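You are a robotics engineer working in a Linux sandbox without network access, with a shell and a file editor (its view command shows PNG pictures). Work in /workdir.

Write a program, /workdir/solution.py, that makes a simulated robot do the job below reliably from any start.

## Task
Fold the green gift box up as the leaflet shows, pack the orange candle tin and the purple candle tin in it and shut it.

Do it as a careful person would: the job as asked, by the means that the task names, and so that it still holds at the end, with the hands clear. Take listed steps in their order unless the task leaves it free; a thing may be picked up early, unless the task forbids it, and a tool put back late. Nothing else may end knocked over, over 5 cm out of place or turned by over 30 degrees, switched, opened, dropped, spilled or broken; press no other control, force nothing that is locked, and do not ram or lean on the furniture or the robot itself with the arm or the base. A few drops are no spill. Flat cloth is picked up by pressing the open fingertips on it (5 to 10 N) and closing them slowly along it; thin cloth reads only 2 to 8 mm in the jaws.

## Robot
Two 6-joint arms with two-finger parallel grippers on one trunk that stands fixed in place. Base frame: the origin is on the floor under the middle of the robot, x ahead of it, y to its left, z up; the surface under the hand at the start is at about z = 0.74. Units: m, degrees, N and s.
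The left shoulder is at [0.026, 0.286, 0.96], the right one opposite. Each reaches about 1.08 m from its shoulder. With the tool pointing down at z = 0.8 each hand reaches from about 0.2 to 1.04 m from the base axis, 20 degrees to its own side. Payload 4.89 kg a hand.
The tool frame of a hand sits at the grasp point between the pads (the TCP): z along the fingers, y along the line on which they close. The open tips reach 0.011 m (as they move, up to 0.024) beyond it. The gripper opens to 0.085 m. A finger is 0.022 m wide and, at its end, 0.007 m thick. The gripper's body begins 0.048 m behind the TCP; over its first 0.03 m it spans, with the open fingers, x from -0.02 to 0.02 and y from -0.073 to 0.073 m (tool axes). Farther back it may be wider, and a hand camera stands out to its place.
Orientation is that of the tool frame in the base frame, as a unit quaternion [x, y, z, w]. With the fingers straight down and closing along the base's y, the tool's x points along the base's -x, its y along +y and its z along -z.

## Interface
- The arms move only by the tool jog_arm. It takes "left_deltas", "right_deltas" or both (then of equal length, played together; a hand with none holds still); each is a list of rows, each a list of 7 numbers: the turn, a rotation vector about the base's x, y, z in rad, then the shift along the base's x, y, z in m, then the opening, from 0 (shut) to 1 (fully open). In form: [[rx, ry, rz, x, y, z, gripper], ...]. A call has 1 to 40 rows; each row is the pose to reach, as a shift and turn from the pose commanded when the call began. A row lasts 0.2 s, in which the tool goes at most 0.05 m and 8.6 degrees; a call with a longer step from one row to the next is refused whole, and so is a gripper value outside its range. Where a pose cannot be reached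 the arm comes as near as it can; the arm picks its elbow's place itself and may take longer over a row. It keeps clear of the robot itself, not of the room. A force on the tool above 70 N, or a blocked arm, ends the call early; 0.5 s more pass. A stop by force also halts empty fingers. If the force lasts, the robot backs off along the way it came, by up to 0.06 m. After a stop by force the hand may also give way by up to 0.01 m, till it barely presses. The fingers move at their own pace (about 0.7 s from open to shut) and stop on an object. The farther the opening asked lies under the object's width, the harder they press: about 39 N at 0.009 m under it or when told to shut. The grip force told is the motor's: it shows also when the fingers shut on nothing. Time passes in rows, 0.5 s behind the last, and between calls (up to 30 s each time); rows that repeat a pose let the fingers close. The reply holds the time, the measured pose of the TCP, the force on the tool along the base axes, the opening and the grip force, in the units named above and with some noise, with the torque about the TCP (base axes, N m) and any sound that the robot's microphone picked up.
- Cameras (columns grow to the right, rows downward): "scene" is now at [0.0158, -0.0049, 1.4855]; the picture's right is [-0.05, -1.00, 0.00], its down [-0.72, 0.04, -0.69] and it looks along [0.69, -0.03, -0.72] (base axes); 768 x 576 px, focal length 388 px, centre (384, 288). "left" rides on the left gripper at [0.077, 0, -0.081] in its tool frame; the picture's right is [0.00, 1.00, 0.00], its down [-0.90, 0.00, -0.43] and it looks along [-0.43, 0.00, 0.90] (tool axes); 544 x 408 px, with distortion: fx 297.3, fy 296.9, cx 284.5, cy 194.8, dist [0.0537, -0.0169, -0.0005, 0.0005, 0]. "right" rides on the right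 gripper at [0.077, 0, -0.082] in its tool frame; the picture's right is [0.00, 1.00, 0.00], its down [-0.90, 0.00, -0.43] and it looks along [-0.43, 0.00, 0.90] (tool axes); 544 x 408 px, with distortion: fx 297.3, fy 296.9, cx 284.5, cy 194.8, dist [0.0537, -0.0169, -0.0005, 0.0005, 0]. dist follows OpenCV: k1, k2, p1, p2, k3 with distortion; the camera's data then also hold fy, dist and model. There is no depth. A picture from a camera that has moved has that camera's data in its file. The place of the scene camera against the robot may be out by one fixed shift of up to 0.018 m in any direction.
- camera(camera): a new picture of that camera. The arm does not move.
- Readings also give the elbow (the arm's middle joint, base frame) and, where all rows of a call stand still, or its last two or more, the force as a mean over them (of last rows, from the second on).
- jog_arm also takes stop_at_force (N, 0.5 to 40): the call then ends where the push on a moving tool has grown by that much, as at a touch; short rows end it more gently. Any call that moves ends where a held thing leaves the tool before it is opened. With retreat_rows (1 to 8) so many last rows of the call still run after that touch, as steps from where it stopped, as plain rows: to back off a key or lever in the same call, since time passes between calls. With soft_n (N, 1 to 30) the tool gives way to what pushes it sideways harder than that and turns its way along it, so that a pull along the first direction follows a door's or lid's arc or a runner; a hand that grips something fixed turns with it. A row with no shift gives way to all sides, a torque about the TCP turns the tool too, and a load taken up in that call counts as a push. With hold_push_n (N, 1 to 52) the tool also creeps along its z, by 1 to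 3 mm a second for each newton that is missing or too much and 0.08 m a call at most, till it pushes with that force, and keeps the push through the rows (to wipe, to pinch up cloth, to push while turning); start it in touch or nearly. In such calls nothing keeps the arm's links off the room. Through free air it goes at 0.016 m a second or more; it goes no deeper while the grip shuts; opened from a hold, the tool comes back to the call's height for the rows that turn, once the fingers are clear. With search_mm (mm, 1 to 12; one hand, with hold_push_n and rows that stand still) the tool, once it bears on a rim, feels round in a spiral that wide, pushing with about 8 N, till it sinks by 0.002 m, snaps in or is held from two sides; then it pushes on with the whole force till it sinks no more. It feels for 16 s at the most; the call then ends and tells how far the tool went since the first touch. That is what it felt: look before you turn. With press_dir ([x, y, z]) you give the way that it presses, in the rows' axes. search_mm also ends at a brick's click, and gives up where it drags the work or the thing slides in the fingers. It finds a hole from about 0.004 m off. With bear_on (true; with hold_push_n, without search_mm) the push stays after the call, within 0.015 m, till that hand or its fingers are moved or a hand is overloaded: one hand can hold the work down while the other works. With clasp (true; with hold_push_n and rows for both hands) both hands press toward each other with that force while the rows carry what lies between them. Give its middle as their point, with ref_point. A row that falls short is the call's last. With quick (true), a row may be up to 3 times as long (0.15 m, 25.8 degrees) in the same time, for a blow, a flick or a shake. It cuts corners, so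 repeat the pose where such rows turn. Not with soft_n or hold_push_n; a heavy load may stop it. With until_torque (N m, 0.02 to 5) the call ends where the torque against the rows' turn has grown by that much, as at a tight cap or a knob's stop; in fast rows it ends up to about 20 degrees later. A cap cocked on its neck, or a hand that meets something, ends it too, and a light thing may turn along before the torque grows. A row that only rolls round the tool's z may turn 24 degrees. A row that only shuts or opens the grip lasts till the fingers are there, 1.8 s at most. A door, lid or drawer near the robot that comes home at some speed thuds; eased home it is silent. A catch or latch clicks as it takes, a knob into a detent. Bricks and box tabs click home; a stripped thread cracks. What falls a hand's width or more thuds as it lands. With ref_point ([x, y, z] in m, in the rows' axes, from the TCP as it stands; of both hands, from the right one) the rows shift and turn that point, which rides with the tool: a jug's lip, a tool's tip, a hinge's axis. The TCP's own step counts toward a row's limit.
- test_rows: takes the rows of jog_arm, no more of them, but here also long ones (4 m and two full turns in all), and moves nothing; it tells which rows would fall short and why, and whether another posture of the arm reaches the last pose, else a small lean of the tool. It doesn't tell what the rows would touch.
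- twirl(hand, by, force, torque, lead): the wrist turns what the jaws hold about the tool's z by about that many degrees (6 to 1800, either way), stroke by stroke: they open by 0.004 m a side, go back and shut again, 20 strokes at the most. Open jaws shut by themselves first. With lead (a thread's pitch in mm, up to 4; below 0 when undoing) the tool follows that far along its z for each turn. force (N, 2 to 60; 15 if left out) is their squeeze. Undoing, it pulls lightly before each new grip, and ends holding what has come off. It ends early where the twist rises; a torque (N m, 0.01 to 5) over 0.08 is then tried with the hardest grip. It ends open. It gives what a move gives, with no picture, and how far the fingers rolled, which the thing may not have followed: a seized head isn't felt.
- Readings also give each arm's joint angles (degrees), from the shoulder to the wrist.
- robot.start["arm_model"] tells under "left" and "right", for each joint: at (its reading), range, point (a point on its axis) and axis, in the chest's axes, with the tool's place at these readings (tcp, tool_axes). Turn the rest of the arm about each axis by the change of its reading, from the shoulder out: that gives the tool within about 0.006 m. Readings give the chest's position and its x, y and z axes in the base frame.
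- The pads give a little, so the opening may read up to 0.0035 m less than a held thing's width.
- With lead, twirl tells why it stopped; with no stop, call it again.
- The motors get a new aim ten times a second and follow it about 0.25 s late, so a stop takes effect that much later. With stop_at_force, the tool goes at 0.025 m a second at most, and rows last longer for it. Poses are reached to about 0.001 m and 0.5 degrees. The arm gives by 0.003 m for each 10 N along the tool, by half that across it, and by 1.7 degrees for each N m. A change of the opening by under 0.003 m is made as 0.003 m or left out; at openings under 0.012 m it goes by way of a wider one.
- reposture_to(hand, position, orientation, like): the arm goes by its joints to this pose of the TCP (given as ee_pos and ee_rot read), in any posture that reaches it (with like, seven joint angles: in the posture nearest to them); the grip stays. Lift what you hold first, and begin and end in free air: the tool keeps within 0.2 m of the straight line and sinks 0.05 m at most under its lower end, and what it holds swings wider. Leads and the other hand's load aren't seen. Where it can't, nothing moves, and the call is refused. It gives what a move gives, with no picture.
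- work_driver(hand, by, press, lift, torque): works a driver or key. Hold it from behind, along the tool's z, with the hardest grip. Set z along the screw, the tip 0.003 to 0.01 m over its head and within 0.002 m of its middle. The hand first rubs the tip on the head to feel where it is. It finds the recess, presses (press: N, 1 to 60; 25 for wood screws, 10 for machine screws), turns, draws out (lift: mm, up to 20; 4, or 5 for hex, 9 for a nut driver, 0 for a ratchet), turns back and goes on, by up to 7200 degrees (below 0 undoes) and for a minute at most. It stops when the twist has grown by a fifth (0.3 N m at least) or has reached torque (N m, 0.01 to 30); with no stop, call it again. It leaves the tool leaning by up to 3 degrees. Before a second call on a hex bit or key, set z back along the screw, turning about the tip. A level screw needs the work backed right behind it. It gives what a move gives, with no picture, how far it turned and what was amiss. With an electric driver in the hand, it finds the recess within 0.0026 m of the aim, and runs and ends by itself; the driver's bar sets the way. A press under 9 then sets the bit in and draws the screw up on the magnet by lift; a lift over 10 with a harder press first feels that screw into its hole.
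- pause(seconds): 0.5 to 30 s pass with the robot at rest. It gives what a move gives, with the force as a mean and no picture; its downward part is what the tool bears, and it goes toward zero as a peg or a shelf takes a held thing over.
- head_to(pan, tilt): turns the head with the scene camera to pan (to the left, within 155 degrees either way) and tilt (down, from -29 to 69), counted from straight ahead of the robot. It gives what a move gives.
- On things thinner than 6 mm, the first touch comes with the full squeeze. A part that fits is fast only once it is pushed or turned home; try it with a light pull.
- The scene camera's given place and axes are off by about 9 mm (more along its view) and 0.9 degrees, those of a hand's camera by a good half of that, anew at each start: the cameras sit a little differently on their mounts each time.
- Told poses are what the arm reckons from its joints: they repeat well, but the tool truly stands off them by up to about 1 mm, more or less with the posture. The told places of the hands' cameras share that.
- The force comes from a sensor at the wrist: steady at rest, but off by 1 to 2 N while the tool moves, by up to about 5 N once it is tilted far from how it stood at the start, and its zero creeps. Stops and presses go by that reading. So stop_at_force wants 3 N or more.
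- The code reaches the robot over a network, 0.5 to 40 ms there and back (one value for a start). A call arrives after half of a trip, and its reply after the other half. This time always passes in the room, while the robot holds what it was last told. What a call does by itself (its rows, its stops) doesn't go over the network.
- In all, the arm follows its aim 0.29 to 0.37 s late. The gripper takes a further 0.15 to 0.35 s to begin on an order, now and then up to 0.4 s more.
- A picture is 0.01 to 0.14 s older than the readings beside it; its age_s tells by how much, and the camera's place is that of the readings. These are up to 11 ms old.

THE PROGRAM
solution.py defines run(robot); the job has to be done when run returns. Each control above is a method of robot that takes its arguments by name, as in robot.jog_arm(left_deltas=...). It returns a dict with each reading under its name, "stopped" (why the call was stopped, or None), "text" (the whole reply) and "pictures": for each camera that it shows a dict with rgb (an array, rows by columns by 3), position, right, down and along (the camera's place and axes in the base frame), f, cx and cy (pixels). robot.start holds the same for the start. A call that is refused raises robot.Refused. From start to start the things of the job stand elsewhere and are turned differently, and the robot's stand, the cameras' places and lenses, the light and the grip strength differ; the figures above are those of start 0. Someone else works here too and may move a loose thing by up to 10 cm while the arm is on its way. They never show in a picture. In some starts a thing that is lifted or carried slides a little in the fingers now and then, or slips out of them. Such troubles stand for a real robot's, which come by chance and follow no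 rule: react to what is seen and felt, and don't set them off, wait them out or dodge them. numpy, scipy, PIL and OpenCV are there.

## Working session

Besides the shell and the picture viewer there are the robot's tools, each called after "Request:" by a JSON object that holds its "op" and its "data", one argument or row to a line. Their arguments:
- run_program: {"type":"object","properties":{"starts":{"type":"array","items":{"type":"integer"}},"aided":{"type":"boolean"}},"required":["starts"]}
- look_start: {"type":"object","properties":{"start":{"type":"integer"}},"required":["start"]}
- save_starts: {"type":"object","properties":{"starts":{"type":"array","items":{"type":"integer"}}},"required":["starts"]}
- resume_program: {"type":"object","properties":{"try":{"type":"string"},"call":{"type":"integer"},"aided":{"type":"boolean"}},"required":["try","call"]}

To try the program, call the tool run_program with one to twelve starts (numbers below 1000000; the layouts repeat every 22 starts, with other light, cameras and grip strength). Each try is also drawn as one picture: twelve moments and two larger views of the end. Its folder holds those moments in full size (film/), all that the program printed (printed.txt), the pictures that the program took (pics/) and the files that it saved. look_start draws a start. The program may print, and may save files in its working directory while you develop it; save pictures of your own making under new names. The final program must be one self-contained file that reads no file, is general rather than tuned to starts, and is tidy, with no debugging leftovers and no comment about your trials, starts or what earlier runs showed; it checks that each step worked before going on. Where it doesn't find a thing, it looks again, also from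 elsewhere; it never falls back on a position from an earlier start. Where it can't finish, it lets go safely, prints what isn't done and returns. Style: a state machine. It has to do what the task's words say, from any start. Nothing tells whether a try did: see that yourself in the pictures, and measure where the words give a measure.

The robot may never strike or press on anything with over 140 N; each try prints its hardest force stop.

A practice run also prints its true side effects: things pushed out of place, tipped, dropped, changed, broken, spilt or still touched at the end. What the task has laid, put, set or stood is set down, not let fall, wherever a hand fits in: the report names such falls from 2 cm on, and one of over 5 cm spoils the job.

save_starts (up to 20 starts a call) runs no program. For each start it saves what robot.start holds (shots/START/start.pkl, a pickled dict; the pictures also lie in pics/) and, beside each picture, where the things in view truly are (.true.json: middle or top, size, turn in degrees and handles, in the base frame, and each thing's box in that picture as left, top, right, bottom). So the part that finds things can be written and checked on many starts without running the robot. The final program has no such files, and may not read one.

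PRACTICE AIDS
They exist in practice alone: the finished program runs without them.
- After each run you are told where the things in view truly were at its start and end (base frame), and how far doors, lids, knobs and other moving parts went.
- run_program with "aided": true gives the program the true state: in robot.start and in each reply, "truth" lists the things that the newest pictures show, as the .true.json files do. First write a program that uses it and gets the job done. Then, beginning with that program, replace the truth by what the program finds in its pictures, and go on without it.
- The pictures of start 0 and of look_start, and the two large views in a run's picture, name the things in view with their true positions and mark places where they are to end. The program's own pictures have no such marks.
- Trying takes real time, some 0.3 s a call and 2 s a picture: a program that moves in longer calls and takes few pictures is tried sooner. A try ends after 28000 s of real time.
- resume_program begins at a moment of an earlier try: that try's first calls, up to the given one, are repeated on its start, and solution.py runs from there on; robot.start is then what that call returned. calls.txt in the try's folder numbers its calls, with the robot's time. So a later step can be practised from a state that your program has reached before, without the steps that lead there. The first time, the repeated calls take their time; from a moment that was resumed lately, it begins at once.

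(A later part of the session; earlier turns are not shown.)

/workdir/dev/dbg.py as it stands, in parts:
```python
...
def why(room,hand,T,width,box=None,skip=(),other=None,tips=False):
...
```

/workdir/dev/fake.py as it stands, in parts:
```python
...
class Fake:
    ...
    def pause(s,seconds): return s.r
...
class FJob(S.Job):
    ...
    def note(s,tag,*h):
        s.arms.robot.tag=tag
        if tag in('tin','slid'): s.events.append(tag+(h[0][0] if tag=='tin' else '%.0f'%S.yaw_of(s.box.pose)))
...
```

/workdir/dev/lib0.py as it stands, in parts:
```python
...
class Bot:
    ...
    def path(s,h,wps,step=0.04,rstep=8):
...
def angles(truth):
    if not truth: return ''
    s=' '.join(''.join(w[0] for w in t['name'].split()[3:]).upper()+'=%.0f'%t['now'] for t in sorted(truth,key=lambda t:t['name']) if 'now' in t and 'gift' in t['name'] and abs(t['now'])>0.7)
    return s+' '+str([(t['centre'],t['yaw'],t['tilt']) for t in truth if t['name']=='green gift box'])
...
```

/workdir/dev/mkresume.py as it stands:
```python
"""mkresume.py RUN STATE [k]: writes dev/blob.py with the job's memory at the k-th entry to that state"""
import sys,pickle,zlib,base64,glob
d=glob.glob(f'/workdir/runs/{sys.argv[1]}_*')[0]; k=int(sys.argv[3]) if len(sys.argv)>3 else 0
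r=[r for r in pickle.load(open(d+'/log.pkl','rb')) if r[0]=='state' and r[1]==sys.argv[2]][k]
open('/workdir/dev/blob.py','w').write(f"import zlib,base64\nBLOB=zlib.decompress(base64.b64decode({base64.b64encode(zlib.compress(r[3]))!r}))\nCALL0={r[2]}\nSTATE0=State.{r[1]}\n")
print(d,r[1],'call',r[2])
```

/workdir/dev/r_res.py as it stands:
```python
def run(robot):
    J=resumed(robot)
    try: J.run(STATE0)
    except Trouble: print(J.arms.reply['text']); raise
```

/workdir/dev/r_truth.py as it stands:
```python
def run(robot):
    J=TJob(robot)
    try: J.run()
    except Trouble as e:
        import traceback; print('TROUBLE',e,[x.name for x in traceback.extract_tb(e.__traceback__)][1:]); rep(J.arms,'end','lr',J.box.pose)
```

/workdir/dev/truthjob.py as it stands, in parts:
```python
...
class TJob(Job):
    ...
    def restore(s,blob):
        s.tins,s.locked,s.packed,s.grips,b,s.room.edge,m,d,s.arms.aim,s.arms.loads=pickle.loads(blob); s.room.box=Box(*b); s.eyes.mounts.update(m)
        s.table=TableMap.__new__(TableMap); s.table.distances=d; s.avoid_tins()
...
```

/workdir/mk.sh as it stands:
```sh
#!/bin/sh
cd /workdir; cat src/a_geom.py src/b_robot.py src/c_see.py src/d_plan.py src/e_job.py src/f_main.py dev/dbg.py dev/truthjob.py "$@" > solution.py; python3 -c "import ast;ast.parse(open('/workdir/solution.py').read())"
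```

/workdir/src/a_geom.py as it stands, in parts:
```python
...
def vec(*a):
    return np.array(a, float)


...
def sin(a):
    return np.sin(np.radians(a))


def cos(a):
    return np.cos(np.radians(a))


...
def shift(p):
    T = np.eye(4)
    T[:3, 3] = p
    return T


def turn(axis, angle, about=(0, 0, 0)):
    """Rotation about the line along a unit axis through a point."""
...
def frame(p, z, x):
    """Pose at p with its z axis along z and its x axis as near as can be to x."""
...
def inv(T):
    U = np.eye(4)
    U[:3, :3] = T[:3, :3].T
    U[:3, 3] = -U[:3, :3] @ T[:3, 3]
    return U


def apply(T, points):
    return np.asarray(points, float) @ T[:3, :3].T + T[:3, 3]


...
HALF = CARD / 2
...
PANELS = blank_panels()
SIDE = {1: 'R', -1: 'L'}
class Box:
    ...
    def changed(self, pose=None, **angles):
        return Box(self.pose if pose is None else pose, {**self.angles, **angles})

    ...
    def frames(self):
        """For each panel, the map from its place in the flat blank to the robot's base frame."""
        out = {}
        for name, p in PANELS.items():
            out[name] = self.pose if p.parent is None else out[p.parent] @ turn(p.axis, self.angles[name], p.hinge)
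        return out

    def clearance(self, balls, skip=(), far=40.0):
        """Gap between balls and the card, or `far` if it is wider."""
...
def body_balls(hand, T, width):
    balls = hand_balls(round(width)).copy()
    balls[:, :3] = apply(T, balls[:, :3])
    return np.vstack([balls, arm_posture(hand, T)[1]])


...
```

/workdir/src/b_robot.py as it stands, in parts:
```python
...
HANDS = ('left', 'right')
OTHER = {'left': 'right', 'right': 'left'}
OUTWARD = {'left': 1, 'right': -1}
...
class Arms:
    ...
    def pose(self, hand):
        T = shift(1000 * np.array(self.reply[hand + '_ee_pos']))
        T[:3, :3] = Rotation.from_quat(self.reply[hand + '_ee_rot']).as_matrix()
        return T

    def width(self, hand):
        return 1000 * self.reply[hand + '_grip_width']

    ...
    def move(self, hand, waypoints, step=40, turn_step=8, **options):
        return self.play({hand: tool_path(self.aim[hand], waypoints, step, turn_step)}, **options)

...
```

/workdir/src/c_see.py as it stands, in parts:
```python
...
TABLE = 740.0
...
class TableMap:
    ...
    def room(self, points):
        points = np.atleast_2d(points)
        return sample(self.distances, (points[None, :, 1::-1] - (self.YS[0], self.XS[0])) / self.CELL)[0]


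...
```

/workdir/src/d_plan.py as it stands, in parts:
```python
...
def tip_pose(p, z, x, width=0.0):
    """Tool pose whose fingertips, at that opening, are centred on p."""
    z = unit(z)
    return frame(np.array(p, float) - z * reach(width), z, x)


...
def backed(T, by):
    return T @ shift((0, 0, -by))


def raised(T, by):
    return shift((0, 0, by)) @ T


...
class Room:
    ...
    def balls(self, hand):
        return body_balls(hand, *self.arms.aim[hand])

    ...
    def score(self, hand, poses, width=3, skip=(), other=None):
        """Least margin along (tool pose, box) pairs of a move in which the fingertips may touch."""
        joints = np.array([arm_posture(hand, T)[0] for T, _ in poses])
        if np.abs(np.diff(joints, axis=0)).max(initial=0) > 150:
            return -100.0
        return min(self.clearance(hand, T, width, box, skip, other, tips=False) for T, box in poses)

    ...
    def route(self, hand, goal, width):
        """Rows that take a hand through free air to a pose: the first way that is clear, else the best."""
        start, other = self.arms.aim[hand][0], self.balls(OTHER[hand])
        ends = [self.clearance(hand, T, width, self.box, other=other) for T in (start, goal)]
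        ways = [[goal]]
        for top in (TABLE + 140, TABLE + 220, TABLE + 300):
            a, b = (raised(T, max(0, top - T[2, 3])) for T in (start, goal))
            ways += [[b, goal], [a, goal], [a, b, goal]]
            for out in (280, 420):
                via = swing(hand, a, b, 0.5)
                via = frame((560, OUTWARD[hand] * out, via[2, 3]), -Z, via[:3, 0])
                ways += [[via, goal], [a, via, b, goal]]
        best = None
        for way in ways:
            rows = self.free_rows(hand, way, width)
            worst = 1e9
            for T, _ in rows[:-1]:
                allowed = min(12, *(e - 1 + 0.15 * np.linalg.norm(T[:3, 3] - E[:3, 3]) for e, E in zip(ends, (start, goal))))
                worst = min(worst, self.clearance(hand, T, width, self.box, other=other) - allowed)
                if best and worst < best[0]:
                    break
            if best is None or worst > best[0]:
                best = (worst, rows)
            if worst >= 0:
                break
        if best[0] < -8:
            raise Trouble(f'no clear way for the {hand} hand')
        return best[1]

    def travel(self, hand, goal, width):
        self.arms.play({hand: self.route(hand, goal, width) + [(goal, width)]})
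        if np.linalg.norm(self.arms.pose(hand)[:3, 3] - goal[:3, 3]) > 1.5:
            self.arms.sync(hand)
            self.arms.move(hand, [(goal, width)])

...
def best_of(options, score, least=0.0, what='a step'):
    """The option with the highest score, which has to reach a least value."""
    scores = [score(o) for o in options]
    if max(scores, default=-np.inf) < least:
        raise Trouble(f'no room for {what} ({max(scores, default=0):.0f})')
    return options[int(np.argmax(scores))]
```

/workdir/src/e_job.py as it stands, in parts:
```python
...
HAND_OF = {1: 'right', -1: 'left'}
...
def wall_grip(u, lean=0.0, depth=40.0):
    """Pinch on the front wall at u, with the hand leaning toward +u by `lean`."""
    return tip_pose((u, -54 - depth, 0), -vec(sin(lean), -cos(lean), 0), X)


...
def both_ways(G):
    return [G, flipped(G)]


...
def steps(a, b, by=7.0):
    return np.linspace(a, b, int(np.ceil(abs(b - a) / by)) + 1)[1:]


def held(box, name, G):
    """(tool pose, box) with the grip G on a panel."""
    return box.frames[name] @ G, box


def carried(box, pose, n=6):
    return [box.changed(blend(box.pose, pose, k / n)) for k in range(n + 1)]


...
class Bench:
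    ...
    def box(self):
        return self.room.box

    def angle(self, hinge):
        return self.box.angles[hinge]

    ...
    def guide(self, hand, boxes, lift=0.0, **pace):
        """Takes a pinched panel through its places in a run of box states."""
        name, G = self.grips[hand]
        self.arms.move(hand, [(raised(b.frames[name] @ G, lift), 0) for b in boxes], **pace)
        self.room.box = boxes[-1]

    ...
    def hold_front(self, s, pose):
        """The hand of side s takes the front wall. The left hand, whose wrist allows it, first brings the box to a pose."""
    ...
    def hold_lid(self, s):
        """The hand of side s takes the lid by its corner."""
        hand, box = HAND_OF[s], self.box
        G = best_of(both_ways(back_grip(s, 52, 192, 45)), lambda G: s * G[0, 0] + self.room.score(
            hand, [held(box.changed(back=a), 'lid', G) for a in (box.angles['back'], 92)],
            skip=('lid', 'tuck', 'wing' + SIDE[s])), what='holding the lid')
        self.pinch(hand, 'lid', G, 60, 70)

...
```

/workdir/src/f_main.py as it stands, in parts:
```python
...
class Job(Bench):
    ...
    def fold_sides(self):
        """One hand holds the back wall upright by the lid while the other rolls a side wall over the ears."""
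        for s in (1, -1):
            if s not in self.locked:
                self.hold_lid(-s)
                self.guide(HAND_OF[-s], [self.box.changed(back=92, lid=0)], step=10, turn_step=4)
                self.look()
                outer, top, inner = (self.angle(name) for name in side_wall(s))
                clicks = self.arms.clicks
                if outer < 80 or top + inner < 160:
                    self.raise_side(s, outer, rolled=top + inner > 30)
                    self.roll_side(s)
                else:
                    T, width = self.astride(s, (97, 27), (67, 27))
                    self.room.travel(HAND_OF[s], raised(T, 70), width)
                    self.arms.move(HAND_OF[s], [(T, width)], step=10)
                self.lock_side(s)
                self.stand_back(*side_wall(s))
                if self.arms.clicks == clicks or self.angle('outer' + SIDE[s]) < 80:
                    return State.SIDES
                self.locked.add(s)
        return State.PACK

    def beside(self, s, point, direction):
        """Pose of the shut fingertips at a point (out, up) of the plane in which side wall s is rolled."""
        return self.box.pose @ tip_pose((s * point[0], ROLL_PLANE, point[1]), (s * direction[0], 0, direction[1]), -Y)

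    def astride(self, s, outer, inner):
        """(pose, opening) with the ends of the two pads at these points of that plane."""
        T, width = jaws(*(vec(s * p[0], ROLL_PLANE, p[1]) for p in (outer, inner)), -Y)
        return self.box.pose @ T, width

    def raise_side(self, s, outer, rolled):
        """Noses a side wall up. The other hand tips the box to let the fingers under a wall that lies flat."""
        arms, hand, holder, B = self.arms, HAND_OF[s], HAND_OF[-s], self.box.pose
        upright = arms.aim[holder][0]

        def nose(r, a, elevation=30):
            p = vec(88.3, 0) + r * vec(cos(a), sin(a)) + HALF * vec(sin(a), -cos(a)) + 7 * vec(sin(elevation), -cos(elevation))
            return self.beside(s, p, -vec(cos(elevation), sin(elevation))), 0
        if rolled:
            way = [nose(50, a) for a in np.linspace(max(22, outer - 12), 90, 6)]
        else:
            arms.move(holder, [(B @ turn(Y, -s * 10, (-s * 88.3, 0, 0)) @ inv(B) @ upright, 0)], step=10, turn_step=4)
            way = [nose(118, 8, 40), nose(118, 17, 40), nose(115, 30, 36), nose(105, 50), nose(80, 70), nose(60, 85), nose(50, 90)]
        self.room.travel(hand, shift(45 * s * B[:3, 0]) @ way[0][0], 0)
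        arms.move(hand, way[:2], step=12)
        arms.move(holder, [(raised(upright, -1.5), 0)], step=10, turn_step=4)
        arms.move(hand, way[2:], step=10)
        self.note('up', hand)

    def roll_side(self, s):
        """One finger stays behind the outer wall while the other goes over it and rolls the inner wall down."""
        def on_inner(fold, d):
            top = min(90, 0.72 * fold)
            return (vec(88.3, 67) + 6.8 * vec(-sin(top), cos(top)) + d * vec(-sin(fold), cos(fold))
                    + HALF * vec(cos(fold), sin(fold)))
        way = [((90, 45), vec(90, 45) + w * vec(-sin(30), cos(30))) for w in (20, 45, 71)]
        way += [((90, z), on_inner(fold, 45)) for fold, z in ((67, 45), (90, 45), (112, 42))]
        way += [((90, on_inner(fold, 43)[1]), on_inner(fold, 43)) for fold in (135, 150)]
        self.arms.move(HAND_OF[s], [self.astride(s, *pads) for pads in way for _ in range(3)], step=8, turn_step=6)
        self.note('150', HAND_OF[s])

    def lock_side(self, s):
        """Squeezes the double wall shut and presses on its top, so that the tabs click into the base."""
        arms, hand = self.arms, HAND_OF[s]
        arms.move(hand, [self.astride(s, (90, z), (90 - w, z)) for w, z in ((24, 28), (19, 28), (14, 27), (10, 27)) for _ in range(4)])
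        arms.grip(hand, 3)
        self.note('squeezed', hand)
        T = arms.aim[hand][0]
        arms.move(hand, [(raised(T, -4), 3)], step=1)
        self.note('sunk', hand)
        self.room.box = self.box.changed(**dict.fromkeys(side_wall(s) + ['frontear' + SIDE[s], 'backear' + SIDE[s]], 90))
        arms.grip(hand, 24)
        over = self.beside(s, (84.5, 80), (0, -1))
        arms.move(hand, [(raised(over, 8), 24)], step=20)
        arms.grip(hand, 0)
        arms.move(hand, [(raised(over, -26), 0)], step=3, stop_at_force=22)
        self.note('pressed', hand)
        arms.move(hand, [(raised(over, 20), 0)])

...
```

View /workdir/runs/059_start0/film.png

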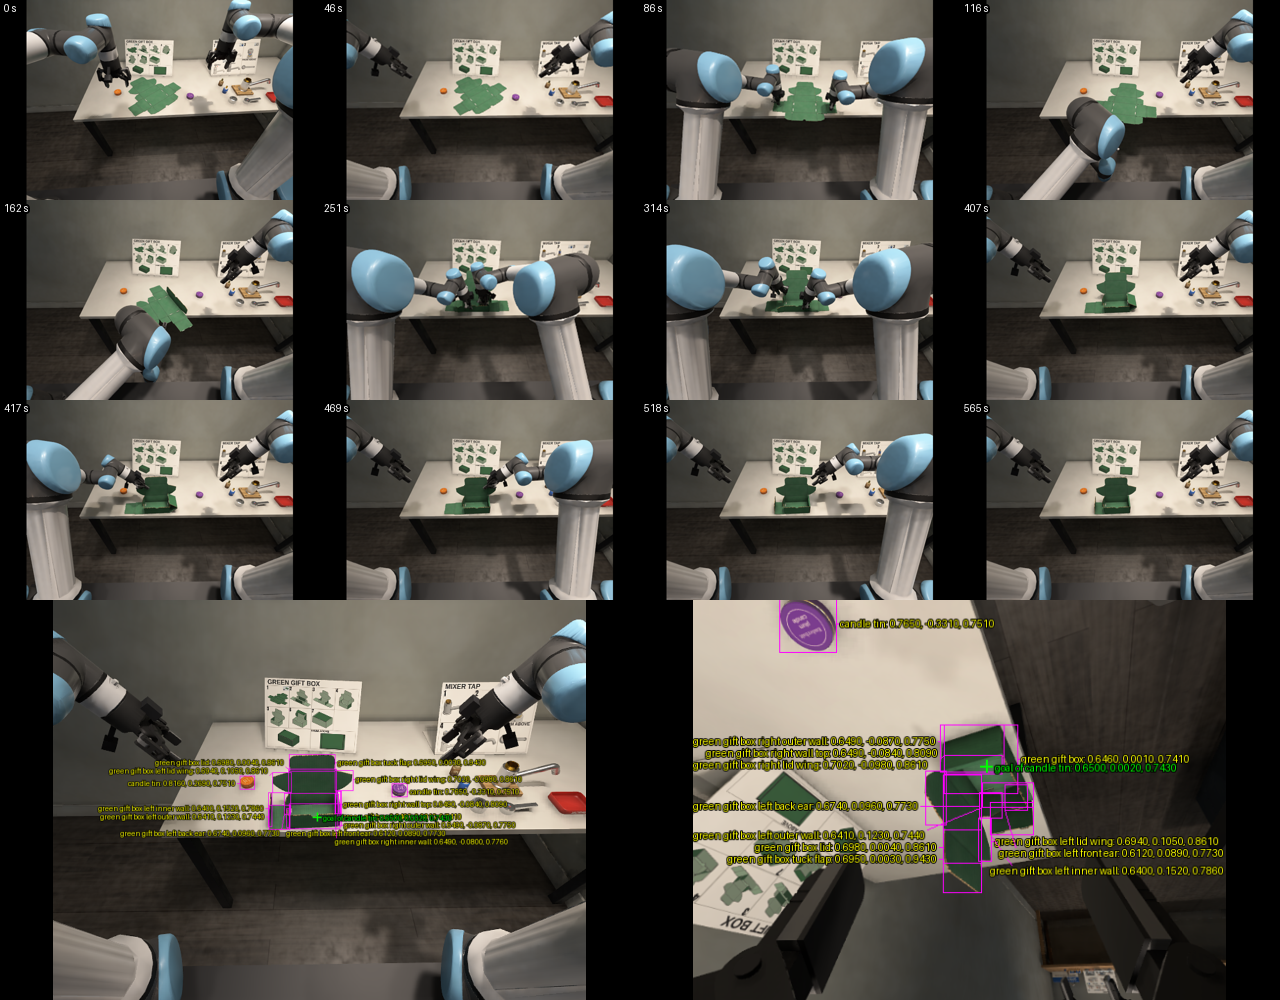

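```bash
cd /workdir; cat runs/059_start2/printed.txt | cut -c1-170 | sed -n '1,26p'; echo; cat runs/059_start2/printed.txt | cut -c1-170 | sed -n '/== SIDES/,$p' | head -24; grep -h "click\|squeezed\|sunk\| up \| 150 " runs/05[2-5]*/printed.txt | cut -c1-170 | tail -40
```

```text
== SURVEY after call 0 t 0.0
survey found 0.98 (array([-0.7, -0.1]), '0.2') {'scene': array([-8.9,  1.4, -2.1,  0.1, -0.6, -0.5]), 'left': array([ 2.4,  7.3, -2.4, -0.5,  0.4,  0.1]), 'right': array(
   tin orange scene True [773.8 448.3] [-2.2 -0.7]
   tin purple scene True [ 708.6 -179.7] [ 2.6 -0.7]
== PLACE after call 24 t 46.0
   tin purple right True [ 703.4 -178. ] [-2.6  1. ]
29 tin r[-278 -137    9] F[0 0 0] w55 |  @822,108,741 y41 t0 
32 set r[-308 -292    9] F[0 0 0] w55 |  @822,108,741 y41 t0 stopped in row 5 (righ
40 look |  @822,108,741 y41 t0
42 touch l[  0 200   2] F[-1  1  7] w0 r[-122   15    2] F[-1  0  6] w0 |  @822,108,741 y41 t0 
43 slid l[ -1 201   2] F[-5  3 11] w0 r[-120   14    2] F[ 3 -3  8] w0 |  @782,68,742 y8 t0 
49 look |  @782,68,742 y7 t0
54 look |  @782,68,742 y7 t0
56 touch l[  0 200   2] F[-1  1  7] w0 r[  0 -87   2] F[-2  0  6] w0 |  @782,68,742 y7 t0 
57 slid l[  0 200   2] F[-4  2  9] w0 r[  2 -86   2] F[ 3  3 10] w0 |  @722,9,742 y-36 t0 
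63 look |  @721,9,742 y-37 t0
68 look |  @721,9,742 y-37 t0
70 touch l[-122   15    2] F[-2  0  7] w0 r[189  12   2] F[-1 -1  5] w0 |  @721,9,742 y-37 t0 
72 slid l[-123   15    2] F[-3 -3 12] w0 r[189  15   2] F[-1  4 12] w0 |  @652,-53,742 y-89 t0 
78 look |  @652,-53,742 y-90 t0
83 look |  @652,-53,742 y-90 t0
85 touch l[-190   12    2] F[-1 -1  7] w0 r[189  12   2] F[ 0 -2  7] w0 |  @652,-53,742 y-90 t0 
86 slid l[-190   11    2] F[-1 -5 11] w0 r[190  14   2] F[1 3 9] w0 |  @636,-51,742 y-98 t0 
92 look |  @636,-51,742 y-98 t0
== FRONT after call 92 t 160.2
96 look |  @636,-51,742 y-98 t0

== SIDES after call 200 t 401.3
204 look | back70 front87 beL69 feL84 beR69 @663,1,741 y-90 t0
206 pinch l[-52 102 129] F[-1  0  0] w3 | back70 front87 beL69 feL84 beR69 @663,1,742 y-90 t0 
210 look | back90 front87 beL69 feL84 lid2 beR69 @660,1,742 y-90 t0
215 up r[ 93 -15  44] F[1 0 3] w0 | back85 front85 beL69 lid6 beR89 feR89 inR1 outR87 topR1 @653,2,742 y-91 t0 
216 150 r[ 74 -15  31] F[-1  0  2] w32 | back86 front86 beL69 lid5 beR90 feR90 inR50 wingR-1 outR90 topR98 @655,1,741 y-90 t0 
218 squeezed r[ 82 -14  29] F[-6  1  4] w20 | back87 front86 beL69 lid5 beR89 feR89 inR76 wingR-1 outR89 topR89 @655,-1,742 y-90 t0 
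219 sunk r[ 82 -14  29] F[-4  1 12] w19 | back87 front86 beL69 lid5 beR89 feR89 inR78 wingR-1 outR89 topR88 @655,-1,741 y-90 t0 
223 pressed r[ 84 -15  71] F[0 0 3] w0 | back88 front86 beL69 lid4 beR89 feR89 inR103 wingR-1 outR90 topR71 @657,1,742 y-90 t0 stopped in row 12 (rig
231 look | beL69 feL84 feR89 inR103 wingR-1 outR90 topR71 @657,1,741 y-90 t0
== SIDES after call 231 t 454.3
235 look | back88 front86 beL69 feL84 lid1 wingR-1 topR71 @657,1,741 y-90 t0
239 look | back88 front86 beL69 feL84 lid1 wingR-1 topR71 @657,1,741 y-90 t0
241 pinch l[-52  57 139] F[-1  0  0] w3 | back88 front86 beL69 feL84 lid1 inR103 wingR-1 topR71 @656,2,742 y-91 t0 
245 look | back89 front86 beL69 feL84 lid3 inR103 wingR-1 topR71 @652,2,742 y-91 t0
   !! 248 473.2 stopped in row 16 (right hand): the held thing left the tool; the commanded pose is now the measured one
251 squeezed r[ 85 -14  27] F[ 1 -1 -1] w10 | back89 front86 beL69 feL84 lid3 feR90 inR103 wingR-1 outR90 topR77 @652,2,742 y-91 t0 
252 sunk r[ 85 -14  27] F[ 1 -1  8] w9 | back89 front86 beL69 feL84 lid3 feR90 inR103 wingR-1 outR90 topR77 @652,2,742 y-90 t0 
   >> 256 485.2 heard: click, click back90 front88 beL69 feL84 lid2 feR90 inR88 wingR-1 outR90 topR91 @653,2,742 y-91 t0
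256 pressed r[ 84 -14  69] F[-1  0  1] w0 | back90 front88 beL69 feL84 lid2 feR90 inR88 wingR-1 outR90 topR91 @653,2,742 y-91 t0 stopped in row 12 (rig
264 look | beL69 feL84 feR90 inR88 wingR-1 outR90 topR91 @653,1,741 y-91 t0
268 look | back90 front88 beL69 feL84 lid1 inR88 wingR-1 outR90 topR91 @653,1,741 y-91 t0
270 pinch r[ 53  53 137] F[ 0 -1  2] w3 | back90 front88 beL69 feL84 lid1 inR88 outR90 topR91 @653,2,742 y-91 t0 
274 look | back90 front88 beL69 feL84 lid2 inR88 outR90 topR91 @650,2,742 y-91 t0
194 up aim [ 93 -16  44] w0 g25 l[-53  55 138] F[ 1 -1  4] w3 r[ 94 -16  45] F[-1 -2  2] w0 | back86 front76 beL69 lid5 beR89 feR89 inR1 outR88 topR1 @658,-7,742 y-93 t0 
201 150 aim [ 74 -16  30] w31 g2 l[-53  55 138] F[2 0 1] w3 r[ 74 -16  31] F[0 0 2] w30 | back87 front77 beL69 lid4 beR89 feR90 inR88 wingR-2 outR89 topR62 @658,-6,742 y-
```

```bash
cd /workdir; cat > dev/k1.py <<'E'
import sys,pickle; sys.path.insert(0,'/workdir/dev')
from fake import *
globals().update({k:v for k,v in vars(S).items() if not k.startswith('__')})
def load(run,tag,k=0,start=0):
    r=[r for r in pickle.load(open(f'/workdir/runs/{run}/log.pkl','rb')) if r[0]=='state' and r[1]==tag][k]
    J=FJob(Fake(start)); J.events=[]; TJob.restore(J,r[3]); return J
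if __name__=='__main__':
    J=load('059_start5','EARS'); R=J.room; hand='left'; s=-1; pose=J.work_pose
    print(J.box.angles)
    way=carried(J.box,pose)
    for lean in (30,15):
        for G in both_ways(wall_grip(s*40,s*lean,36)):
            print(lean,G[0,0],R.score(hand,[held(b,'front',G) for b in way],skip=('front',)))
            T=J.box.frames['front']@G
            for up in (0,55,100,150,200): print('   ',up,why(R,hand,backed(T,up),45,J.box,other=R.balls('right'),tips=True))
    print(why(R,hand,*J.arms.aim[hand]))
E
python3 dev/k1.py
```

```text
{'base': 0.0, 'front': 85.4, 'back': np.float64(85.4), 'lid': -0.5, 'tuck': 0.0, 'frontearR': 0.0, 'backearR': 0.2, 'wingR': 0.2, 'outerR': 0.0, 'topR': -0.1, 'innerR': 0.1, 'frontearL': -8.4, 'backearL': 0.6, 'wingL': 0.1, 'outerL': 0.3, 'topL': -0.1, 'innerL': -0.0}
30 0.8660254037844387 -100.0
    0 post 43 q=[  41   64   50  122  119 -115] table 33 tuck -21 other 69
    55 post 42 q=[  43   60   49  116  120 -113] table 80  other 25
    100 post 42 q=[  44   58   48  112  120 -111] table 119  other 7
    150 post 42 q=[  46   56   45  106  120 -109] table 162  other -3
    200 post 37 q=[  48   55   41   99  120 -107] table 206  other -3
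30 -0.8660254037844387 -21.417543862708623
    0 post 43 q=[ 41  64  50 122 119  65] table 33 tuck -21 other 69
    55 post 42 q=[ 43  60  49 116 120  67] table 80  other 25
    100 post 42 q=[ 44  58  48 112 120  69] table 119  other 7
    150 post 42 q=[ 46  56  45 106 120  71] table 162  other -3
    200 post 37 q=[ 48  55  41  99 120  73] table 206  other -3
15 0.9659258262890682 -100.0
    0 post 41 q=[  37   64   43  110  105 -117] table 35 tuck 11 other 105
    55 post 38 q=[  38   62   40  104  106 -116] table 88  other 89
    100 post 34 q=[  39   60   36   99  106 -115] table 132  other 85
    150 post 24 q=[  40   60   30   92  106 -114] table 180  other 63
    200 post 8 q=[  41   61   21   83  106 -113] table 228  other 57
15 -0.9659258262890682 10.711810688702954
    0 post 41 q=[ 37  64  43 110 105  63] table 35 tuck 11 other 105
    55 post 38 q=[ 38  62  40 104 106  64] table 88  other 89
    100 post 34 q=[ 39  60  36  99 106  65] table 132  other 85
    150 post 24 q=[ 40  60  30  92 106  66] table 180  other 63
    200 post 8 q=[ 41  61  21  83 106  67] table 228  other 54
post 41 q=[-20  -7 108 101  59 -89] table 375
```

```bash
cd /workdir; python3 - <<'E'
p='src/d_plan.py'; s=open(p).read()
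old=s[s.index("        ways = [[goal]]\n"):s.index("        best = None\n        for way in ways")]
new='''        ways = [[goal]]
        for top in (TABLE + 140, TABLE + 220, TABLE + 300, TABLE + 370):
            def lifted(T):
                return raised(T, max(0, top - T[2, 3]))
            a, b = lifted(start), lifted(goal)
            ways += [[b, goal], [a, goal], [a, b, goal]]
            for via in (lifted(swing(hand, start, goal, t)) for t in (0.6, 0.8)):
                ways += [[via, goal], [a, via, backed(goal, 70), goal]]
            for out in (280, 420):
                via = frame((560, OUTWARD[hand] * out, top), -Z, swing(hand, a, b, 0.5)[:3, 0])
                ways += [[via, goal], [a, via, b, goal]]
'''
s=s.replace(old,new); open(p,'w').write(s)
E
./mk.sh dev/r_truth.py; cat > dev/k2.py <<'E'
from k1 import *
import time
for back in (70,77,85,90):
  for d in ((0,0,0),(12,-25,5),(-12,25,-5),(12,25,5),(12,-25,-5)):
    J=load('059_start5','EARS'); J.room.box=J.box.changed(shift((d[0],d[1],0))@J.box.pose@turn(Z,d[2]),back=back); t=time.time()
    try: J.hold_front(-1,J.work_pose); r='ok %d'%J.arms.robot.rows
    except Trouble as e: r=e
    print(back,d,r,round(time.time()-t,1))
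E
cd dev; python3 k2.py
```

```text
70 (0, 0, 0) a hand did not get where it was sent 0.4
70 (12, -25, 5) a hand did not get where it was sent 0.8
70 (-12, 25, -5) a hand did not get where it was sent 0.4
70 (12, 25, 5) a hand did not get where it was sent 0.4
70 (12, -25, -5) a hand did not get where it was sent 0.7
77 (0, 0, 0) a hand did not get where it was sent 0.4
77 (12, -25, 5) a hand did not get where it was sent 0.9
77 (-12, 25, -5) a hand did not get where it was sent 0.4
77 (12, 25, 5) a hand did not get where it was sent 0.4
77 (12, -25, -5) a hand did not get where it was sent 0.8
85 (0, 0, 0) a hand did not get where it was sent 0.9
85 (12, -25, 5) a hand did not get where it was sent 0.9
85 (-12, 25, -5) a hand did not get where it was sent 0.7
85 (12, 25, 5) a hand did not get where it was sent 0.9
85 (12, -25, -5) a hand did not get where it was sent 0.9
90 (0, 0, 0) a hand did not get where it was sent 0.9
90 (12, -25, 5) a hand did not get where it was sent 1.2
90 (-12, 25, -5) a hand did not get where it was sent 0.7
90 (12, 25, 5) a hand did not get where it was sent 0.9
90 (12, -25, -5) a hand did not get where it was sent 0.9
```

```bash
cd /workdir/dev; python3 - <<'E'
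s=open('k1.py').read()
s=s.replace("TJob.restore(J,r[3]); return J","""TJob.restore(J,r[3]); f=J.arms.robot
    for h in HANDS: T,w=J.arms.aim[h]; f.r[h+'_ee_pos']=list(T[:3,3]/1000); f.r[h+'_ee_rot']=list(Rotation.from_matrix(T[:3,:3]).as_quat()); f.r[h+'_grip_width']=max(w,3)/1000
    J.arms.reply=f.r; return J""")
open('k1.py','w').write(s)
E
python3 k2.py
```

```text
70 (0, 0, 0) ok 53 0.4
70 (12, -25, 5) ok 51 0.8
70 (-12, 25, -5) ok 51 0.4
70 (12, 25, 5) ok 54 0.4
70 (12, -25, -5) ok 49 0.8
77 (0, 0, 0) ok 53 0.4
77 (12, -25, 5) ok 52 0.9
77 (-12, 25, -5) ok 51 0.4
77 (12, 25, 5) ok 54 0.4
77 (12, -25, -5) ok 49 0.8
85 (0, 0, 0) ok 51 0.9
85 (12, -25, 5) ok 52 0.9
85 (-12, 25, -5) ok 53 0.7
85 (12, 25, 5) ok 52 0.9
85 (12, -25, -5) ok 49 0.9
90 (0, 0, 0) ok 54 0.9
90 (12, -25, 5) ok 54 1.2
90 (-12, 25, -5) ok 53 0.7
90 (12, 25, 5) ok 52 0.9
90 (12, -25, -5) ok 51 0.8
```

```bash
cd /workdir; python3 - <<'E'
p='src/f_main.py'; s=open(p).read()
s=s.replace("""                if outer < 80 or top + inner < 160:
                    self.raise_side(s, outer, rolled=top + inner > 30)
""","""                if outer < 80 or top + inner < 160:
                    if self.angle('backear' + SIDE[s]) < 80 and outer < 25:
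                        self.press_ear(s)
                    self.raise_side(s, outer, top + inner)
""")
old=s[s.index("    def raise_side("):s.index("    def roll_side(")]
new='''    def press_ear(self, s):
        """Bends the back ear further than a pinch can: an ear that stands out wedges the rising side wall."""
        hand, name, box = HAND_OF[s], 'backear' + SIDE[s], self.box
        way = [box.changed(**{name: a}) for a in steps(box.angles[name] - 30, 146)]
        grips = [tip_pose((s * 122, 90, -HALF - off), (0, -cos(lean), sin(lean)), x)
                 for lean in (20, 30) for off, x in ((10, -Z), (6.5, X), (6.5, -X))]
        other = self.room.balls(OTHER[hand])
        G = best_of(grips, lambda G: self.room.score(hand, [held(b, name, G) for b in way[::3] + way[-1:]], 0, (name,), other),
                    what='pressing the ' + name)
        poses = [held(b, name, G)[0] for b in way]
        self.room.travel(hand, backed(poses[0], 60), 0)
        self.arms.move(hand, [(T, 0) for T in poses], step=15)
        self.arms.pause(10)
        self.note('ear', hand)
        self.arms.move(hand, [(T, 0) for T in poses[:4:-1] + [backed(poses[5], 60)]], step=20)
        self.room.box = box.changed(**{name: 86})

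    def raise_side(self, s, outer, fold):
        """Noses a side wall up. The other hand tips the box to let the fingers under a wall that lies flat."""
        arms, hand, holder, B = self.arms, HAND_OF[s], HAND_OF[-s], self.box.pose
        upright = arms.aim[holder][0]

        def nose(r, a, elevation=30):
            p = vec(88.3, 0) + r * vec(cos(a), sin(a)) + HALF * vec(sin(a), -cos(a)) + 7 * vec(sin(elevation), -cos(elevation))
            return self.beside(s, p, -vec(cos(elevation), sin(elevation))), 0
        if fold > 40:
            way = [nose(50, a) for a in np.linspace(max(24, outer - 12), 90, 6)]
        else:
            way = [nose(118, 8, 40), nose(118, 17, 40), nose(115, 30, 36), nose(105, 50), nose(80, 70), nose(60, 85), nose(50, 90)]
        if outer < 35:
            arms.move(holder, [(B @ turn(Y, -s * 10, (-s * 88.3, 0, 0)) @ inv(B) @ upright, 0)], step=10, turn_step=4)
        self.room.travel(hand, shift(45 * s * B[:3, 0]) @ way[0][0], 0)
        arms.move(hand, way[:2], step=12)
        arms.move(holder, [(raised(upright, -1.5), 0)], step=10, turn_step=4)
        arms.move(hand, way[2:], step=10)
        self.note('up', hand)

'''
s=s.replace(old,new)
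s=s.replace("""        self.note('squeezed', hand)
        T = arms.aim[hand][0]
""","""        self.note('squeezed', hand)
        T = arms.aim[hand][0]
        for _ in range(3):
            if arms.width(hand) > 12:
                rocked = self.astride(s, (90, 26), (80, 28.4))[0]
                arms.move(hand, [(rocked, 3)] * 3 + [(T, 3)], turn_step=3)
                self.note('rocked', hand)
""")
open(p,'w').write(s)
E
sed -i 's/    except Trouble: print(J.arms.reply\[.text.\]); raise/    except Trouble as e:\n        import traceback; print("TROUBLE",e,[x.name for x in traceback.extract_tb(e.__traceback__)][1:]); rep(J.arms,"end","lr",J.box.pose)/' dev/r_res.py; cat dev/r_res.py; ./mk.sh dev/r_truth.py; python3 dev/fake.py 0 5; sed -i "s#runs/{sys.argv\[1\]}_\*#runs/{sys.argv[1]}*#" dev/mkresume.py;  python3 dev/mkresume.py 059_start0 SIDES; ./mk.sh dev/blob.py dev/r_res.py
```

```text
def run(robot):
    J=resumed(robot)
    try: J.run(STATE0)
    except Trouble as e:
        import traceback; print("TROUBLE",e,[x.name for x in traceback.extract_tb(e.__traceback__)][1:]); rep(J.arms,"end","lr",J.box.pose)
0 TROUBLE no room for pressing the backearR (-4) ['fold_sides', 'press_ear', 'best_of'] edge 576 0.2 tinr [ 738 -296]->[ 767 -329] slid-100 135 118 140
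5 TROUBLE no room for pressing the backearR (-4) ['fold_sides', 'press_ear', 'best_of'] edge 626 -0.1 tinr [ 984 -430]->[ 949 -405] slid-100 135 118 140
/workdir/runs/059_start0 SIDES call 172
```

```bash
cd /workdir; ./mk.sh dev/r_truth.py; cd dev; cat > k3.py <<'E'
from k1 import *
for s in (1,-1):
    J=load('059_start0','SIDES'); J.room.box=J.box.changed(back=70); J.hold_lid(-s); J.guide(HAND_OF[-s],[J.box.changed(back=92,lid=0)]); R=J.room
    hand,name,box=HAND_OF[s],'backear'+SIDE[s],J.box; other=R.balls(OTHER[hand])
    for lean,side in ((20,0),(30,0),(20,20),(30,20),(40,20),(30,35)):
      for off,x in ((10,-Z),(6.5,X),(6.5,-X)):
        G=tip_pose((s*122,90,-HALF-off),(-s*sin(side),-cos(lean)*cos(side),sin(lean)*cos(side)),x)
        r=[(R.clearance(hand,held(box.changed(**{name:a}),name,G)[0],0,box.changed(**{name:a}),(name,),other,False),a) for a in (45,70,95,120,146)]
        m,a=min(r); b=box.changed(**{name:a}); print(s,lean,side,x,'%.0f'%m,a,why(R,hand,held(b,name,G)[0],0,b,(name,),other))
E
python3 k3.py
```

```text
1 20 0 [-0. -0. -1.] -21 70 post 53 q=[   8   40   90  128   71 -103] table 66 wingR -21 other 139
1 20 0 [1. 0. 0.] -18 45 post 56 q=[  9  44  80 114  74 -38] table 69 wingR -18 other 139
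1 20 0 [-1. -0. -0.] -18 45 post 33 q=[  9  44  80 114  74 142] table 69 wingR -18 other 119
1 30 0 [-0. -0. -1.] -5 95 post 43 q=[  6  39 102 148  61 -78] table 60 wingR -5 other 151
1 30 0 [1. 0. 0.] -14 45 post 49 q=[  6  47  75 104  67 -43] table 62 wingR -14 other 150
1 30 0 [-1. -0. -0.] -14 45 post 38 q=[  6  47  75 104  67 137] table 62 wingR -14 other 137
1 20 20 [-0. -0. -1.] -9 45 post 41 q=[   4   39   98  142   62 -134] table 62 wingR -9 other 160
1 20 20 [1. 0. 0.] 2 120 post 50 q=[ 20  40 108 177  94  52] table 60 frontearR 2 other 90
1 20 20 [-1. -0. -0.] 1 70 post 1 q=[  7  37 107 163  67 174] table 61 wingR 7 other 144
1 30 20 [-0. -0. -1.] -5 70 post 39 q=[   3   39  107  161   57 -109] table 57 wingR -5 other 171
1 30 20 [1. 0. 0.] -4 146 post 53 q=[ 25  44 105 183 106  82] table 55 front -4 frontearR 1 other 75
1 30 20 [-1. -0. -0.] -4 146 post 53 q=[ 25  44 105 183 106 -98] table 55 front -4 frontearR 1 other 75
1 40 20 [-0. -0. -1.] -9 120 post 42 q=[ 14  45 116 205  79 -51] table 49 front -4 frontearR -9 other 147
1 40 20 [1. 0. 0.] -9 146 post 49 q=[ 24  47 109 200 104  82] table 46 front -9 frontearR -9 other 90
1 40 20 [-1. -0. -0.] -9 146 post 49 q=[ 24  47 109 200 104 -98] table 46 front -9 frontearR -9 other 90
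1 30 35 [-0. -0. -1.] -9 146 post 38 q=[ 31  49 101 183 124 -22] table 46 front -9 other 76
1 30 35 [1. 0. 0.] -9 146 post 38 q=[ 31  49 101 183 124  86] table 48 front -9 frontearR 10 other 64
1 30 35 [-1. -0. -0.] -9 146 post 38 q=[ 31  49 101 183 124 -94] table 48 front -9 frontearR 10 other 64
-1 20 0 [-0. -0. -1.] -21 70 post 53 q=[   8   40   90  128   71 -103] table 66 wingL -21 other 139
-1 20 0 [1. 0. 0.] -18 45 post 33 q=[  9  44  80 114  74 142] table 69 wingL -18 other 119
-1 20 0 [-1. -0. -0.] -18 45 post 56 q=[  9  44  80 114  74 -38] table 69 wingL -18 other 139
-1 30 0 [-0. -0. -1.] -5 95 post 43 q=[  6  39 102 148  61 -78] table 60 wingL -5 other 151
-1 30 0 [1. 0. 0.] -14 45 post 38 q=[  6  47  75 104  67 137] table 62 wingL -14 other 137
-1 30 0 [-1. -0. -0.] -14 45 post 49 q=[  6  47  75 104  67 -43] table 62 wingL -14 other 150
-1 20 20 [-0. -0. -1.] -9 45 post 41 q=[   4   39   98  142   62 -134] table 62 wingL -9 other 160
-1 20 20 [1. 0. 0.] 1 70 post 1 q=[  7  37 107 163  67 174] table 61 wingL 7 other 144
-1 20 20 [-1. -0. -0.] 2 120 post 50 q=[ 20  40 108 177  94  52] table 60 frontearL 2 other 90
-1 30 20 [-0. -0. -1.] -5 70 post 39 q=[   3   39  107  161   57 -109] table 57 wingL -5 other 171
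-1 30 20 [1. 0. 0.] -4 146 post 53 q=[ 25  44 105 183 106 -98] table 55 front -4 frontearL 1 other 75
-1 30 20 [-1. -0. -0.] -4 146 post 53 q=[ 25  44 105 183 106  82] table 55 front -4 frontearL 1 other 75
-1 40 20 [-0. -0. -1.] -9 120 post 42 q=[ 14  45 116 205  79 -51] table 49 front -4 frontearL -9 other 147
-1 40 20 [1. 0. 0.] -9 146 post 49 q=[ 24  47 109 200 104 -98] table 46 front -9 frontearL -9 other 90
-1 40 20 [-1. -0. -0.] -9 146 post 49 q=[ 24  47 109 200 104  82] table 46 front -9 frontearL -9 other 90
-1 30 35 [-0. -0. -1.] -9 146 post 38 q=[ 31  49 101 183 124 -22] table 46 front -9 other 76
-1 30 35 [1. 0. 0.] -9 146 post 38 q=[ 31  49 101 183 124 -94] table 48 front -9 frontearL 10 other 64
-1 30 35 [-1. -0. -0.] -9 146 post 38 q=[ 31  49 101 183 124  86] table 48 front -9 frontearL 10 other 64
```

```bash
cd /workdir/dev; cat > k3.py <<'E'
from k1 import *
for s in (1,):
    J=load('059_start0','SIDES'); J.room.box=J.box.changed(back=70); J.hold_lid(-s); J.guide(HAND_OF[-s],[J.box.changed(back=92,lid=0)]); R=J.room
    hand,name,box=HAND_OF[s],'backear'+SIDE[s],J.box; other=R.balls(OTHER[hand])
    for lean,side in ((15,15),(20,15),(25,15),(30,15),(20,25),(25,5)):
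      for x in (-Y,Y):
        def P(a):
            p=apply(box.changed(np.eye(4),**{name:a}).frames[name],(s*120,94,-HALF-10))
            return box.pose@tip_pose(p,(-s*sin(side),sin(lean),-cos(lean)),x)
        r=[(R.clearance(hand,P(a),0,box.changed(**{name:a}),(name,),other,True),a) for a in (45,70,82,95,107,120,146)]
        m,a=min(r); b=box.changed(**{name:a}); print(s,lean,side,x,'%.0f'%m,a,why(R,hand,P(a),0,b,(name,),other,True), np.round([box.changed(**{name:a}).clearance(body_balls(hand,P(a),0),[n for n in PANELS if n!=name]) for a in (45,70,95,120,146)]))
E
python3 k3.py
```

```text
1 15 15 [-0. -1. -0.] -2 146 post 58 q=[ 15  38 100 157  80  19] table 37 lid 0 tuck 5 wingR -2 other 80 [-2. -1.  1.  1. -0.]
1 15 15 [0. 1. 0.] 2 120 post 13 q=[  14   37  103  158   79 -162] table 37 lid 10 frontearR 10 wingR 2 other 97 [-2. -1.  1.  1. -0.]
1 20 15 [-0. -1. -0.] 7 107 post 51 q=[ 14  37 107 167  81  18] table 37 frontearR 7 other 108 [-3. -2.  1.  1.  0.]
1 20 15 [0. 1. 0.] -3 146 post 15 q=[  16   39  104  165   81 -160] table 37 lid -3 tuck 0 wingR -1 other 84 [-3. -2.  1.  1.  0.]
1 25 15 [-0. -1. -0.] 5 107 post 48 q=[ 14  38 110 175  82  20] table 36 frontearR 5 other 112 [-3. -2.  1.  2.  1.]
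1 25 15 [0. 1. 0.] -3 146 post 17 q=[  16   39  106  173   83 -158] table 36 lid -3 tuck 0 wingR -1 other 88 [-3. -2.  1.  2.  1.]
1 30 15 [-0. -1. -0.] 4 107 post 46 q=[ 15  39 112 183  83  21] table 35 frontearR 4 other 116 [-4. -2.  1.  2.  1.]
1 30 15 [0. 1. 0.] 3 146 post 18 q=[  17   40  109  181   84 -157] table 35 lid 3 tuck 5 frontearR 11 wingR 4 other 92 [-4. -2.  1.  2.  1.]
1 20 25 [-0. -1. -0.] 7 146 post 52 q=[ 12  39 106 169  72  20] table 36 wingR 7 other 96 [-1.  0.  3.  3.  1.]
1 20 25 [0. 1. 0.] -1 146 post 15 q=[  12   39  106  169   72 -160] table 36 wingR -1 other 96 [-1.  0.  3.  3.  1.]
1 25 5 [-0. -1. -0.] 5 107 post 51 q=[ 19  38 107 170  93  19] table 36 frontearR 5 other 99 [-4. -3. -1.  0.  0.]
1 25 5 [0. 1. 0.] -20 146 post 16 q=[  20   39  103  168   94 -159] table 37 lid -9 tuck -20 wingR -1 other 77 [-4. -3. -1.  0.  0.]
```

```bash
cd /workdir; python3 - <<'E'
p='src/f_main.py'; s=open(p).read()
old=s[s.index("        way = [box.changed(**{name: a}) for a in steps(box.angles[name] - 30, 146)]"):s.index("        self.room.travel(hand, backed(poses[0], 60), 0)")]
new='''        tips = [apply(box.changed(np.eye(4), **{name: a}).frames[name], (s * 120, 94, -HALF - 10))
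                for a in steps(box.angles[name] - 30, 148)]
        poses = [box.pose @ tip_pose(p, (-s * sin(20), sin(23), -cos(23)), -Y) for p in tips]
'''
s=s.replace(old,new)
open(p,'w').write(s)
E
./mk.sh dev/r_truth.py; python3 dev/fake.py 0 5;  ./mk.sh dev/blob.py dev/r_res.py
```

```text
0 ok 230 1750 34 5.3 (-1, 'left', 'fold_back/unpinch/move', [53, 45, 95, 154, 136, -103], -1) edge 576 0.2 tinr [ 738 -296]->[ 767 -329] slid-100 135 118 140 tinl tinr 142 98
5 ok 229 1733 34 4.2 (12, 'right', 'fold_sides/raise_side/move', [-3, 46, 101, 141, 30, -7], 291) edge 626 -0.1 tinr [ 984 -430]->[ 949 -405] slid-100 135 118 140 tinl tinr 142 104
```

Request:
{"op": "resume_program", "data": {
  "try": "059_start0",
  "call": 172,
  "aided": true
}}

```text
start 0: the program ran to its end; ended at 770 s after 218 calls; force stops 0; side effects: none; picture: runs/060_start0/film.png
truly, at the start (base frame, m): green gift box middle [0.752, -0.037, 0.741], turned -53.0 degrees; candle tin middle [0.816, 0.269, 0.751], turned -140.0 degrees; green gift box inside top [0.755, -0.035, 0.743], turned -53.0 degrees; candle tin middle [0.738, -0.296, 0.751], turned -2.0 degrees; green gift box left inner wall middle [0.635, 0.119, 0.741], turned to 0.0 degrees (shut 90.0, open 0.0); green gift box left wall top middle [0.656, 0.09, 0.741], turned to 0.0 degrees (shut 90.0, open 0.0); green gift box left outer wall middle [0.679, 0.061, 0.741], turned to -0.0 degrees (shut 90.0, open 0.0); green gift box left front ear middle [0.617, -0.001, 0.741], turned to -0.0 degrees (shut 90.0, open 0.0); green gift box left back ear middle [0.755, 0.102, 0.741], turned to 0.0 degrees (shut 90.0, open 0.0); dome nut middle [0.675, -0.605, 0.758], turned -90.0 degrees; new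 cartridge middle [0.773, -0.585, 0.774], turned -90.0 degrees; green gift box right front ear middle [0.748, -0.176, 0.741], turned to -0.0 degrees (shut 90.0, open 0.0); green gift box front wall middle [0.682, -0.089, 0.741], turned to 0.0 degrees (shut 90.0, open 0.0); green gift box left lid wing middle [0.83, 0.148, 0.741], turned to 0.0 degrees (shut 90.0, open 0.0); furred cartridge middle [0.863, -0.585, 0.774], turned -90.0 degrees; green gift box right inner wall middle [0.868, -0.193, 0.741], turned to 0.0 degrees (shut 90.0, open 0.0)
truly, at the end (base frame, m): green gift box left wall top middle [0.658, 0.085, 0.808], turned to 94.6 degrees (shut 90.0, open 0.0); green gift box right wall top middle [0.659, -0.085, 0.809], turned to 90.1 degrees (shut 90.0, open 0.0); green gift box left outer wall middle [0.658, 0.089, 0.775], turned to 89.6 degrees (shut 90.0, open 0.0); green gift box left lid wing middle [0.659, 0.078, 0.781], turned to 88.1 degrees (shut 90.0, open 0.0); green gift box right outer wall middle [0.659, -0.088, 0.775], turned to 89.6 degrees (shut 90.0, open 0.0); green gift box left inner wall middle [0.658, 0.082, 0.775], turned to 85.7 degrees (shut 90.0, open 0.0); green gift box right lid wing middle [0.66, -0.077, 0.781], turned to 89.1 degrees (shut 90.0, open 0.0); green gift box right inner wall middle [0.659, -0.081, 0.776], turned to 89.2 degrees (shut 90.0, open 0.0); dome nut middle [0.675, -0.605, 0.758], turned -90.0 degrees
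truly, parts that move: green gift box left inner wall turns from 90 (shut) to 0 (open) degrees: 0 at the start, -1.1 to 108.4 on the way, 85.7 at the end; green gift box left wall top turns from 90 (shut) to 0 (open) degrees: 0 at the start, -1 to 99.4 on the way, 94.6 at the end; green gift box left outer wall turns from 90 (shut) to 0 (open) degrees: -0 at the start, -0.6 to 90.3 on the way, 89.6 at the end; green gift box left front ear turns from 90 (shut) to 0 (open) degrees: -0 at the start, -22.7 to 139.9 on the way, 89.5 at the end; green gift box left back ear turns from 90 (shut) to 0 (open) degrees: 0 at the start, 0 to 145.9 on the way, 89.5 at the end; green gift box right front ear turns from 90 (shut) to 0 (open) degrees: -0 at the start, -22.7 to 140.3 on the way, 89.5 at the end; green gift box front wall turns from 90 (shut) to 0 (open) degrees: 0 at the start, 0 to 146.3 on the way, 89.3 at the end; green gift box left lid wing turns from 90 (shut) to 0 (open) degrees: 0 at the start, -1.5 to 141.7 on the way, 88.1 at the end
ingL84 outL90 topL89 lid2 feR90 inR89 wingR84 outR90 topR90 tuck57 @659,1,741 y-89 t0
365 steady l[-94 -19  66] F[-1 -1 16] w41 | back90 front90 inL91 wingL84 outL90 topL89 lid2 feR90 inR89 wingR84 topR90 tuck57 @659,1,742 y-89 t0 
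367 behind r[  0  24 164] F[ 0 -1 -1] w85 | back90 front90 inL91 wingL84 outL90 topL89 lid2 inR89 wingR84 outR90 topR90 tuck57 @659,1,741 y-89 t0 
368 pushed r[  0 -34 136] F[0 0 1] w86 | back91 front90 inL86 wingL88 outL90 topL95 lid42 feR90 inR89 wingR88 topR90 tuck57 @658,0,741 y-90 t0 
369 46,56.8 r[  0 -25 126] F[ 0 -1  0] w60 | back91 front90 inL86 wingL88 outL90 topL95 lid43 feR90 inR89 wingR88 topR90 tuck61 @658,0,741 y-90 t0 
370 46,70 r[  0 -24 123] F[1 0 0] w56 | back91 front90 inL86 wingL88 outL90 topL95 lid45 feR90 inR89 wingR88 topR90 tuck70 @658,0,741 y-90 t0 
371 46,85 r[  0 -22 118] F[ 1 -2  2] w50 | back91 front90 inL86 wingL88 outL90 topL95 lid45 feR90 inR89 wingR88 topR90 tuck86 @658,0,741 y-90 t0 
372 46,97 r[  0 -20 117] F[ 0 -2  3] w48 | back91 front90 inL86 wingL88 outL90 topL95 lid46 feR90 inR89 wingR88 topR90 tuck94 @658,0,741 y-90 t0 
373 47,108 r[  0 -19 113] F[ 1 -3  3] w42 | back91 front90 inL86 wingL88 outL90 topL95 lid47 feR90 inR89 wingR88 topR90 tuck106 @658,0,741 y-90 t0 
374 50,118 r[  0 -18 109] F[ 1 -2  4] w37 | back90 front90 inL86 wingL88 outL90 topL95 lid49 feR90 inR89 wingR88 topR90 tuck116 @658,0,741 y-90 t0 
375 56,120 r[  0 -20 101] F[ 1 -1  5] w35 | back91 front90 inL86 wingL88 outL90 topL95 lid54 feR90 inR89 wingR88 topR90 tuck121 @658,0,741 y-90 t0 
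376 64,116 r[  0 -26  91] F[ 2 -1  4] w38 | back91 front90 inL86 wingL88 outL90 topL95 lid61 feR90 inR89 wingR88 topR90 tuck116 @658,0,741 y-90 t0 
377 open r[  0 -39  93] F[1 2 2] w54 | back91 front89 inL86 wingL88 outL90 topL95 lid65 feR90 inR89 wingR89 topR90 tuck106 @658,0,741 y-90 t0 
378 down r[  0 -44  82] F[0 0 2] w54 | back91 front89 inL86 wingL88 outL90 topL95 lid86 feR90 inR89 wingR89 topR90 tuck94 @658,0,741 y-90 t0 
379 home r[  0 -41  74] F[1 0 2] w54 | back91 front89 inL86 wingL88 outL90 topL95 lid91 feR90 inR89 wingR89 topR90 tuck88 @658,0,741 y-90 t0 stopped in row 6 (righ
380 held r[  0 -42  74] F[1 0 2] w54 | back91 front89 inL86 wingL88 outL90 topL95 lid91 feR90 inR89 wingR89 topR90 tuck88 @658,0,741 y-90 t0 
   !! 382 761.2 stopped in row 2 (left hand): the held thing left the tool; the commanded pose is now the measured one
390 look | inL86 wingL88 outL90 topL95 feR90 inR89 wingR89 outR90 topR90 @658,0,741 y-90 t0
```

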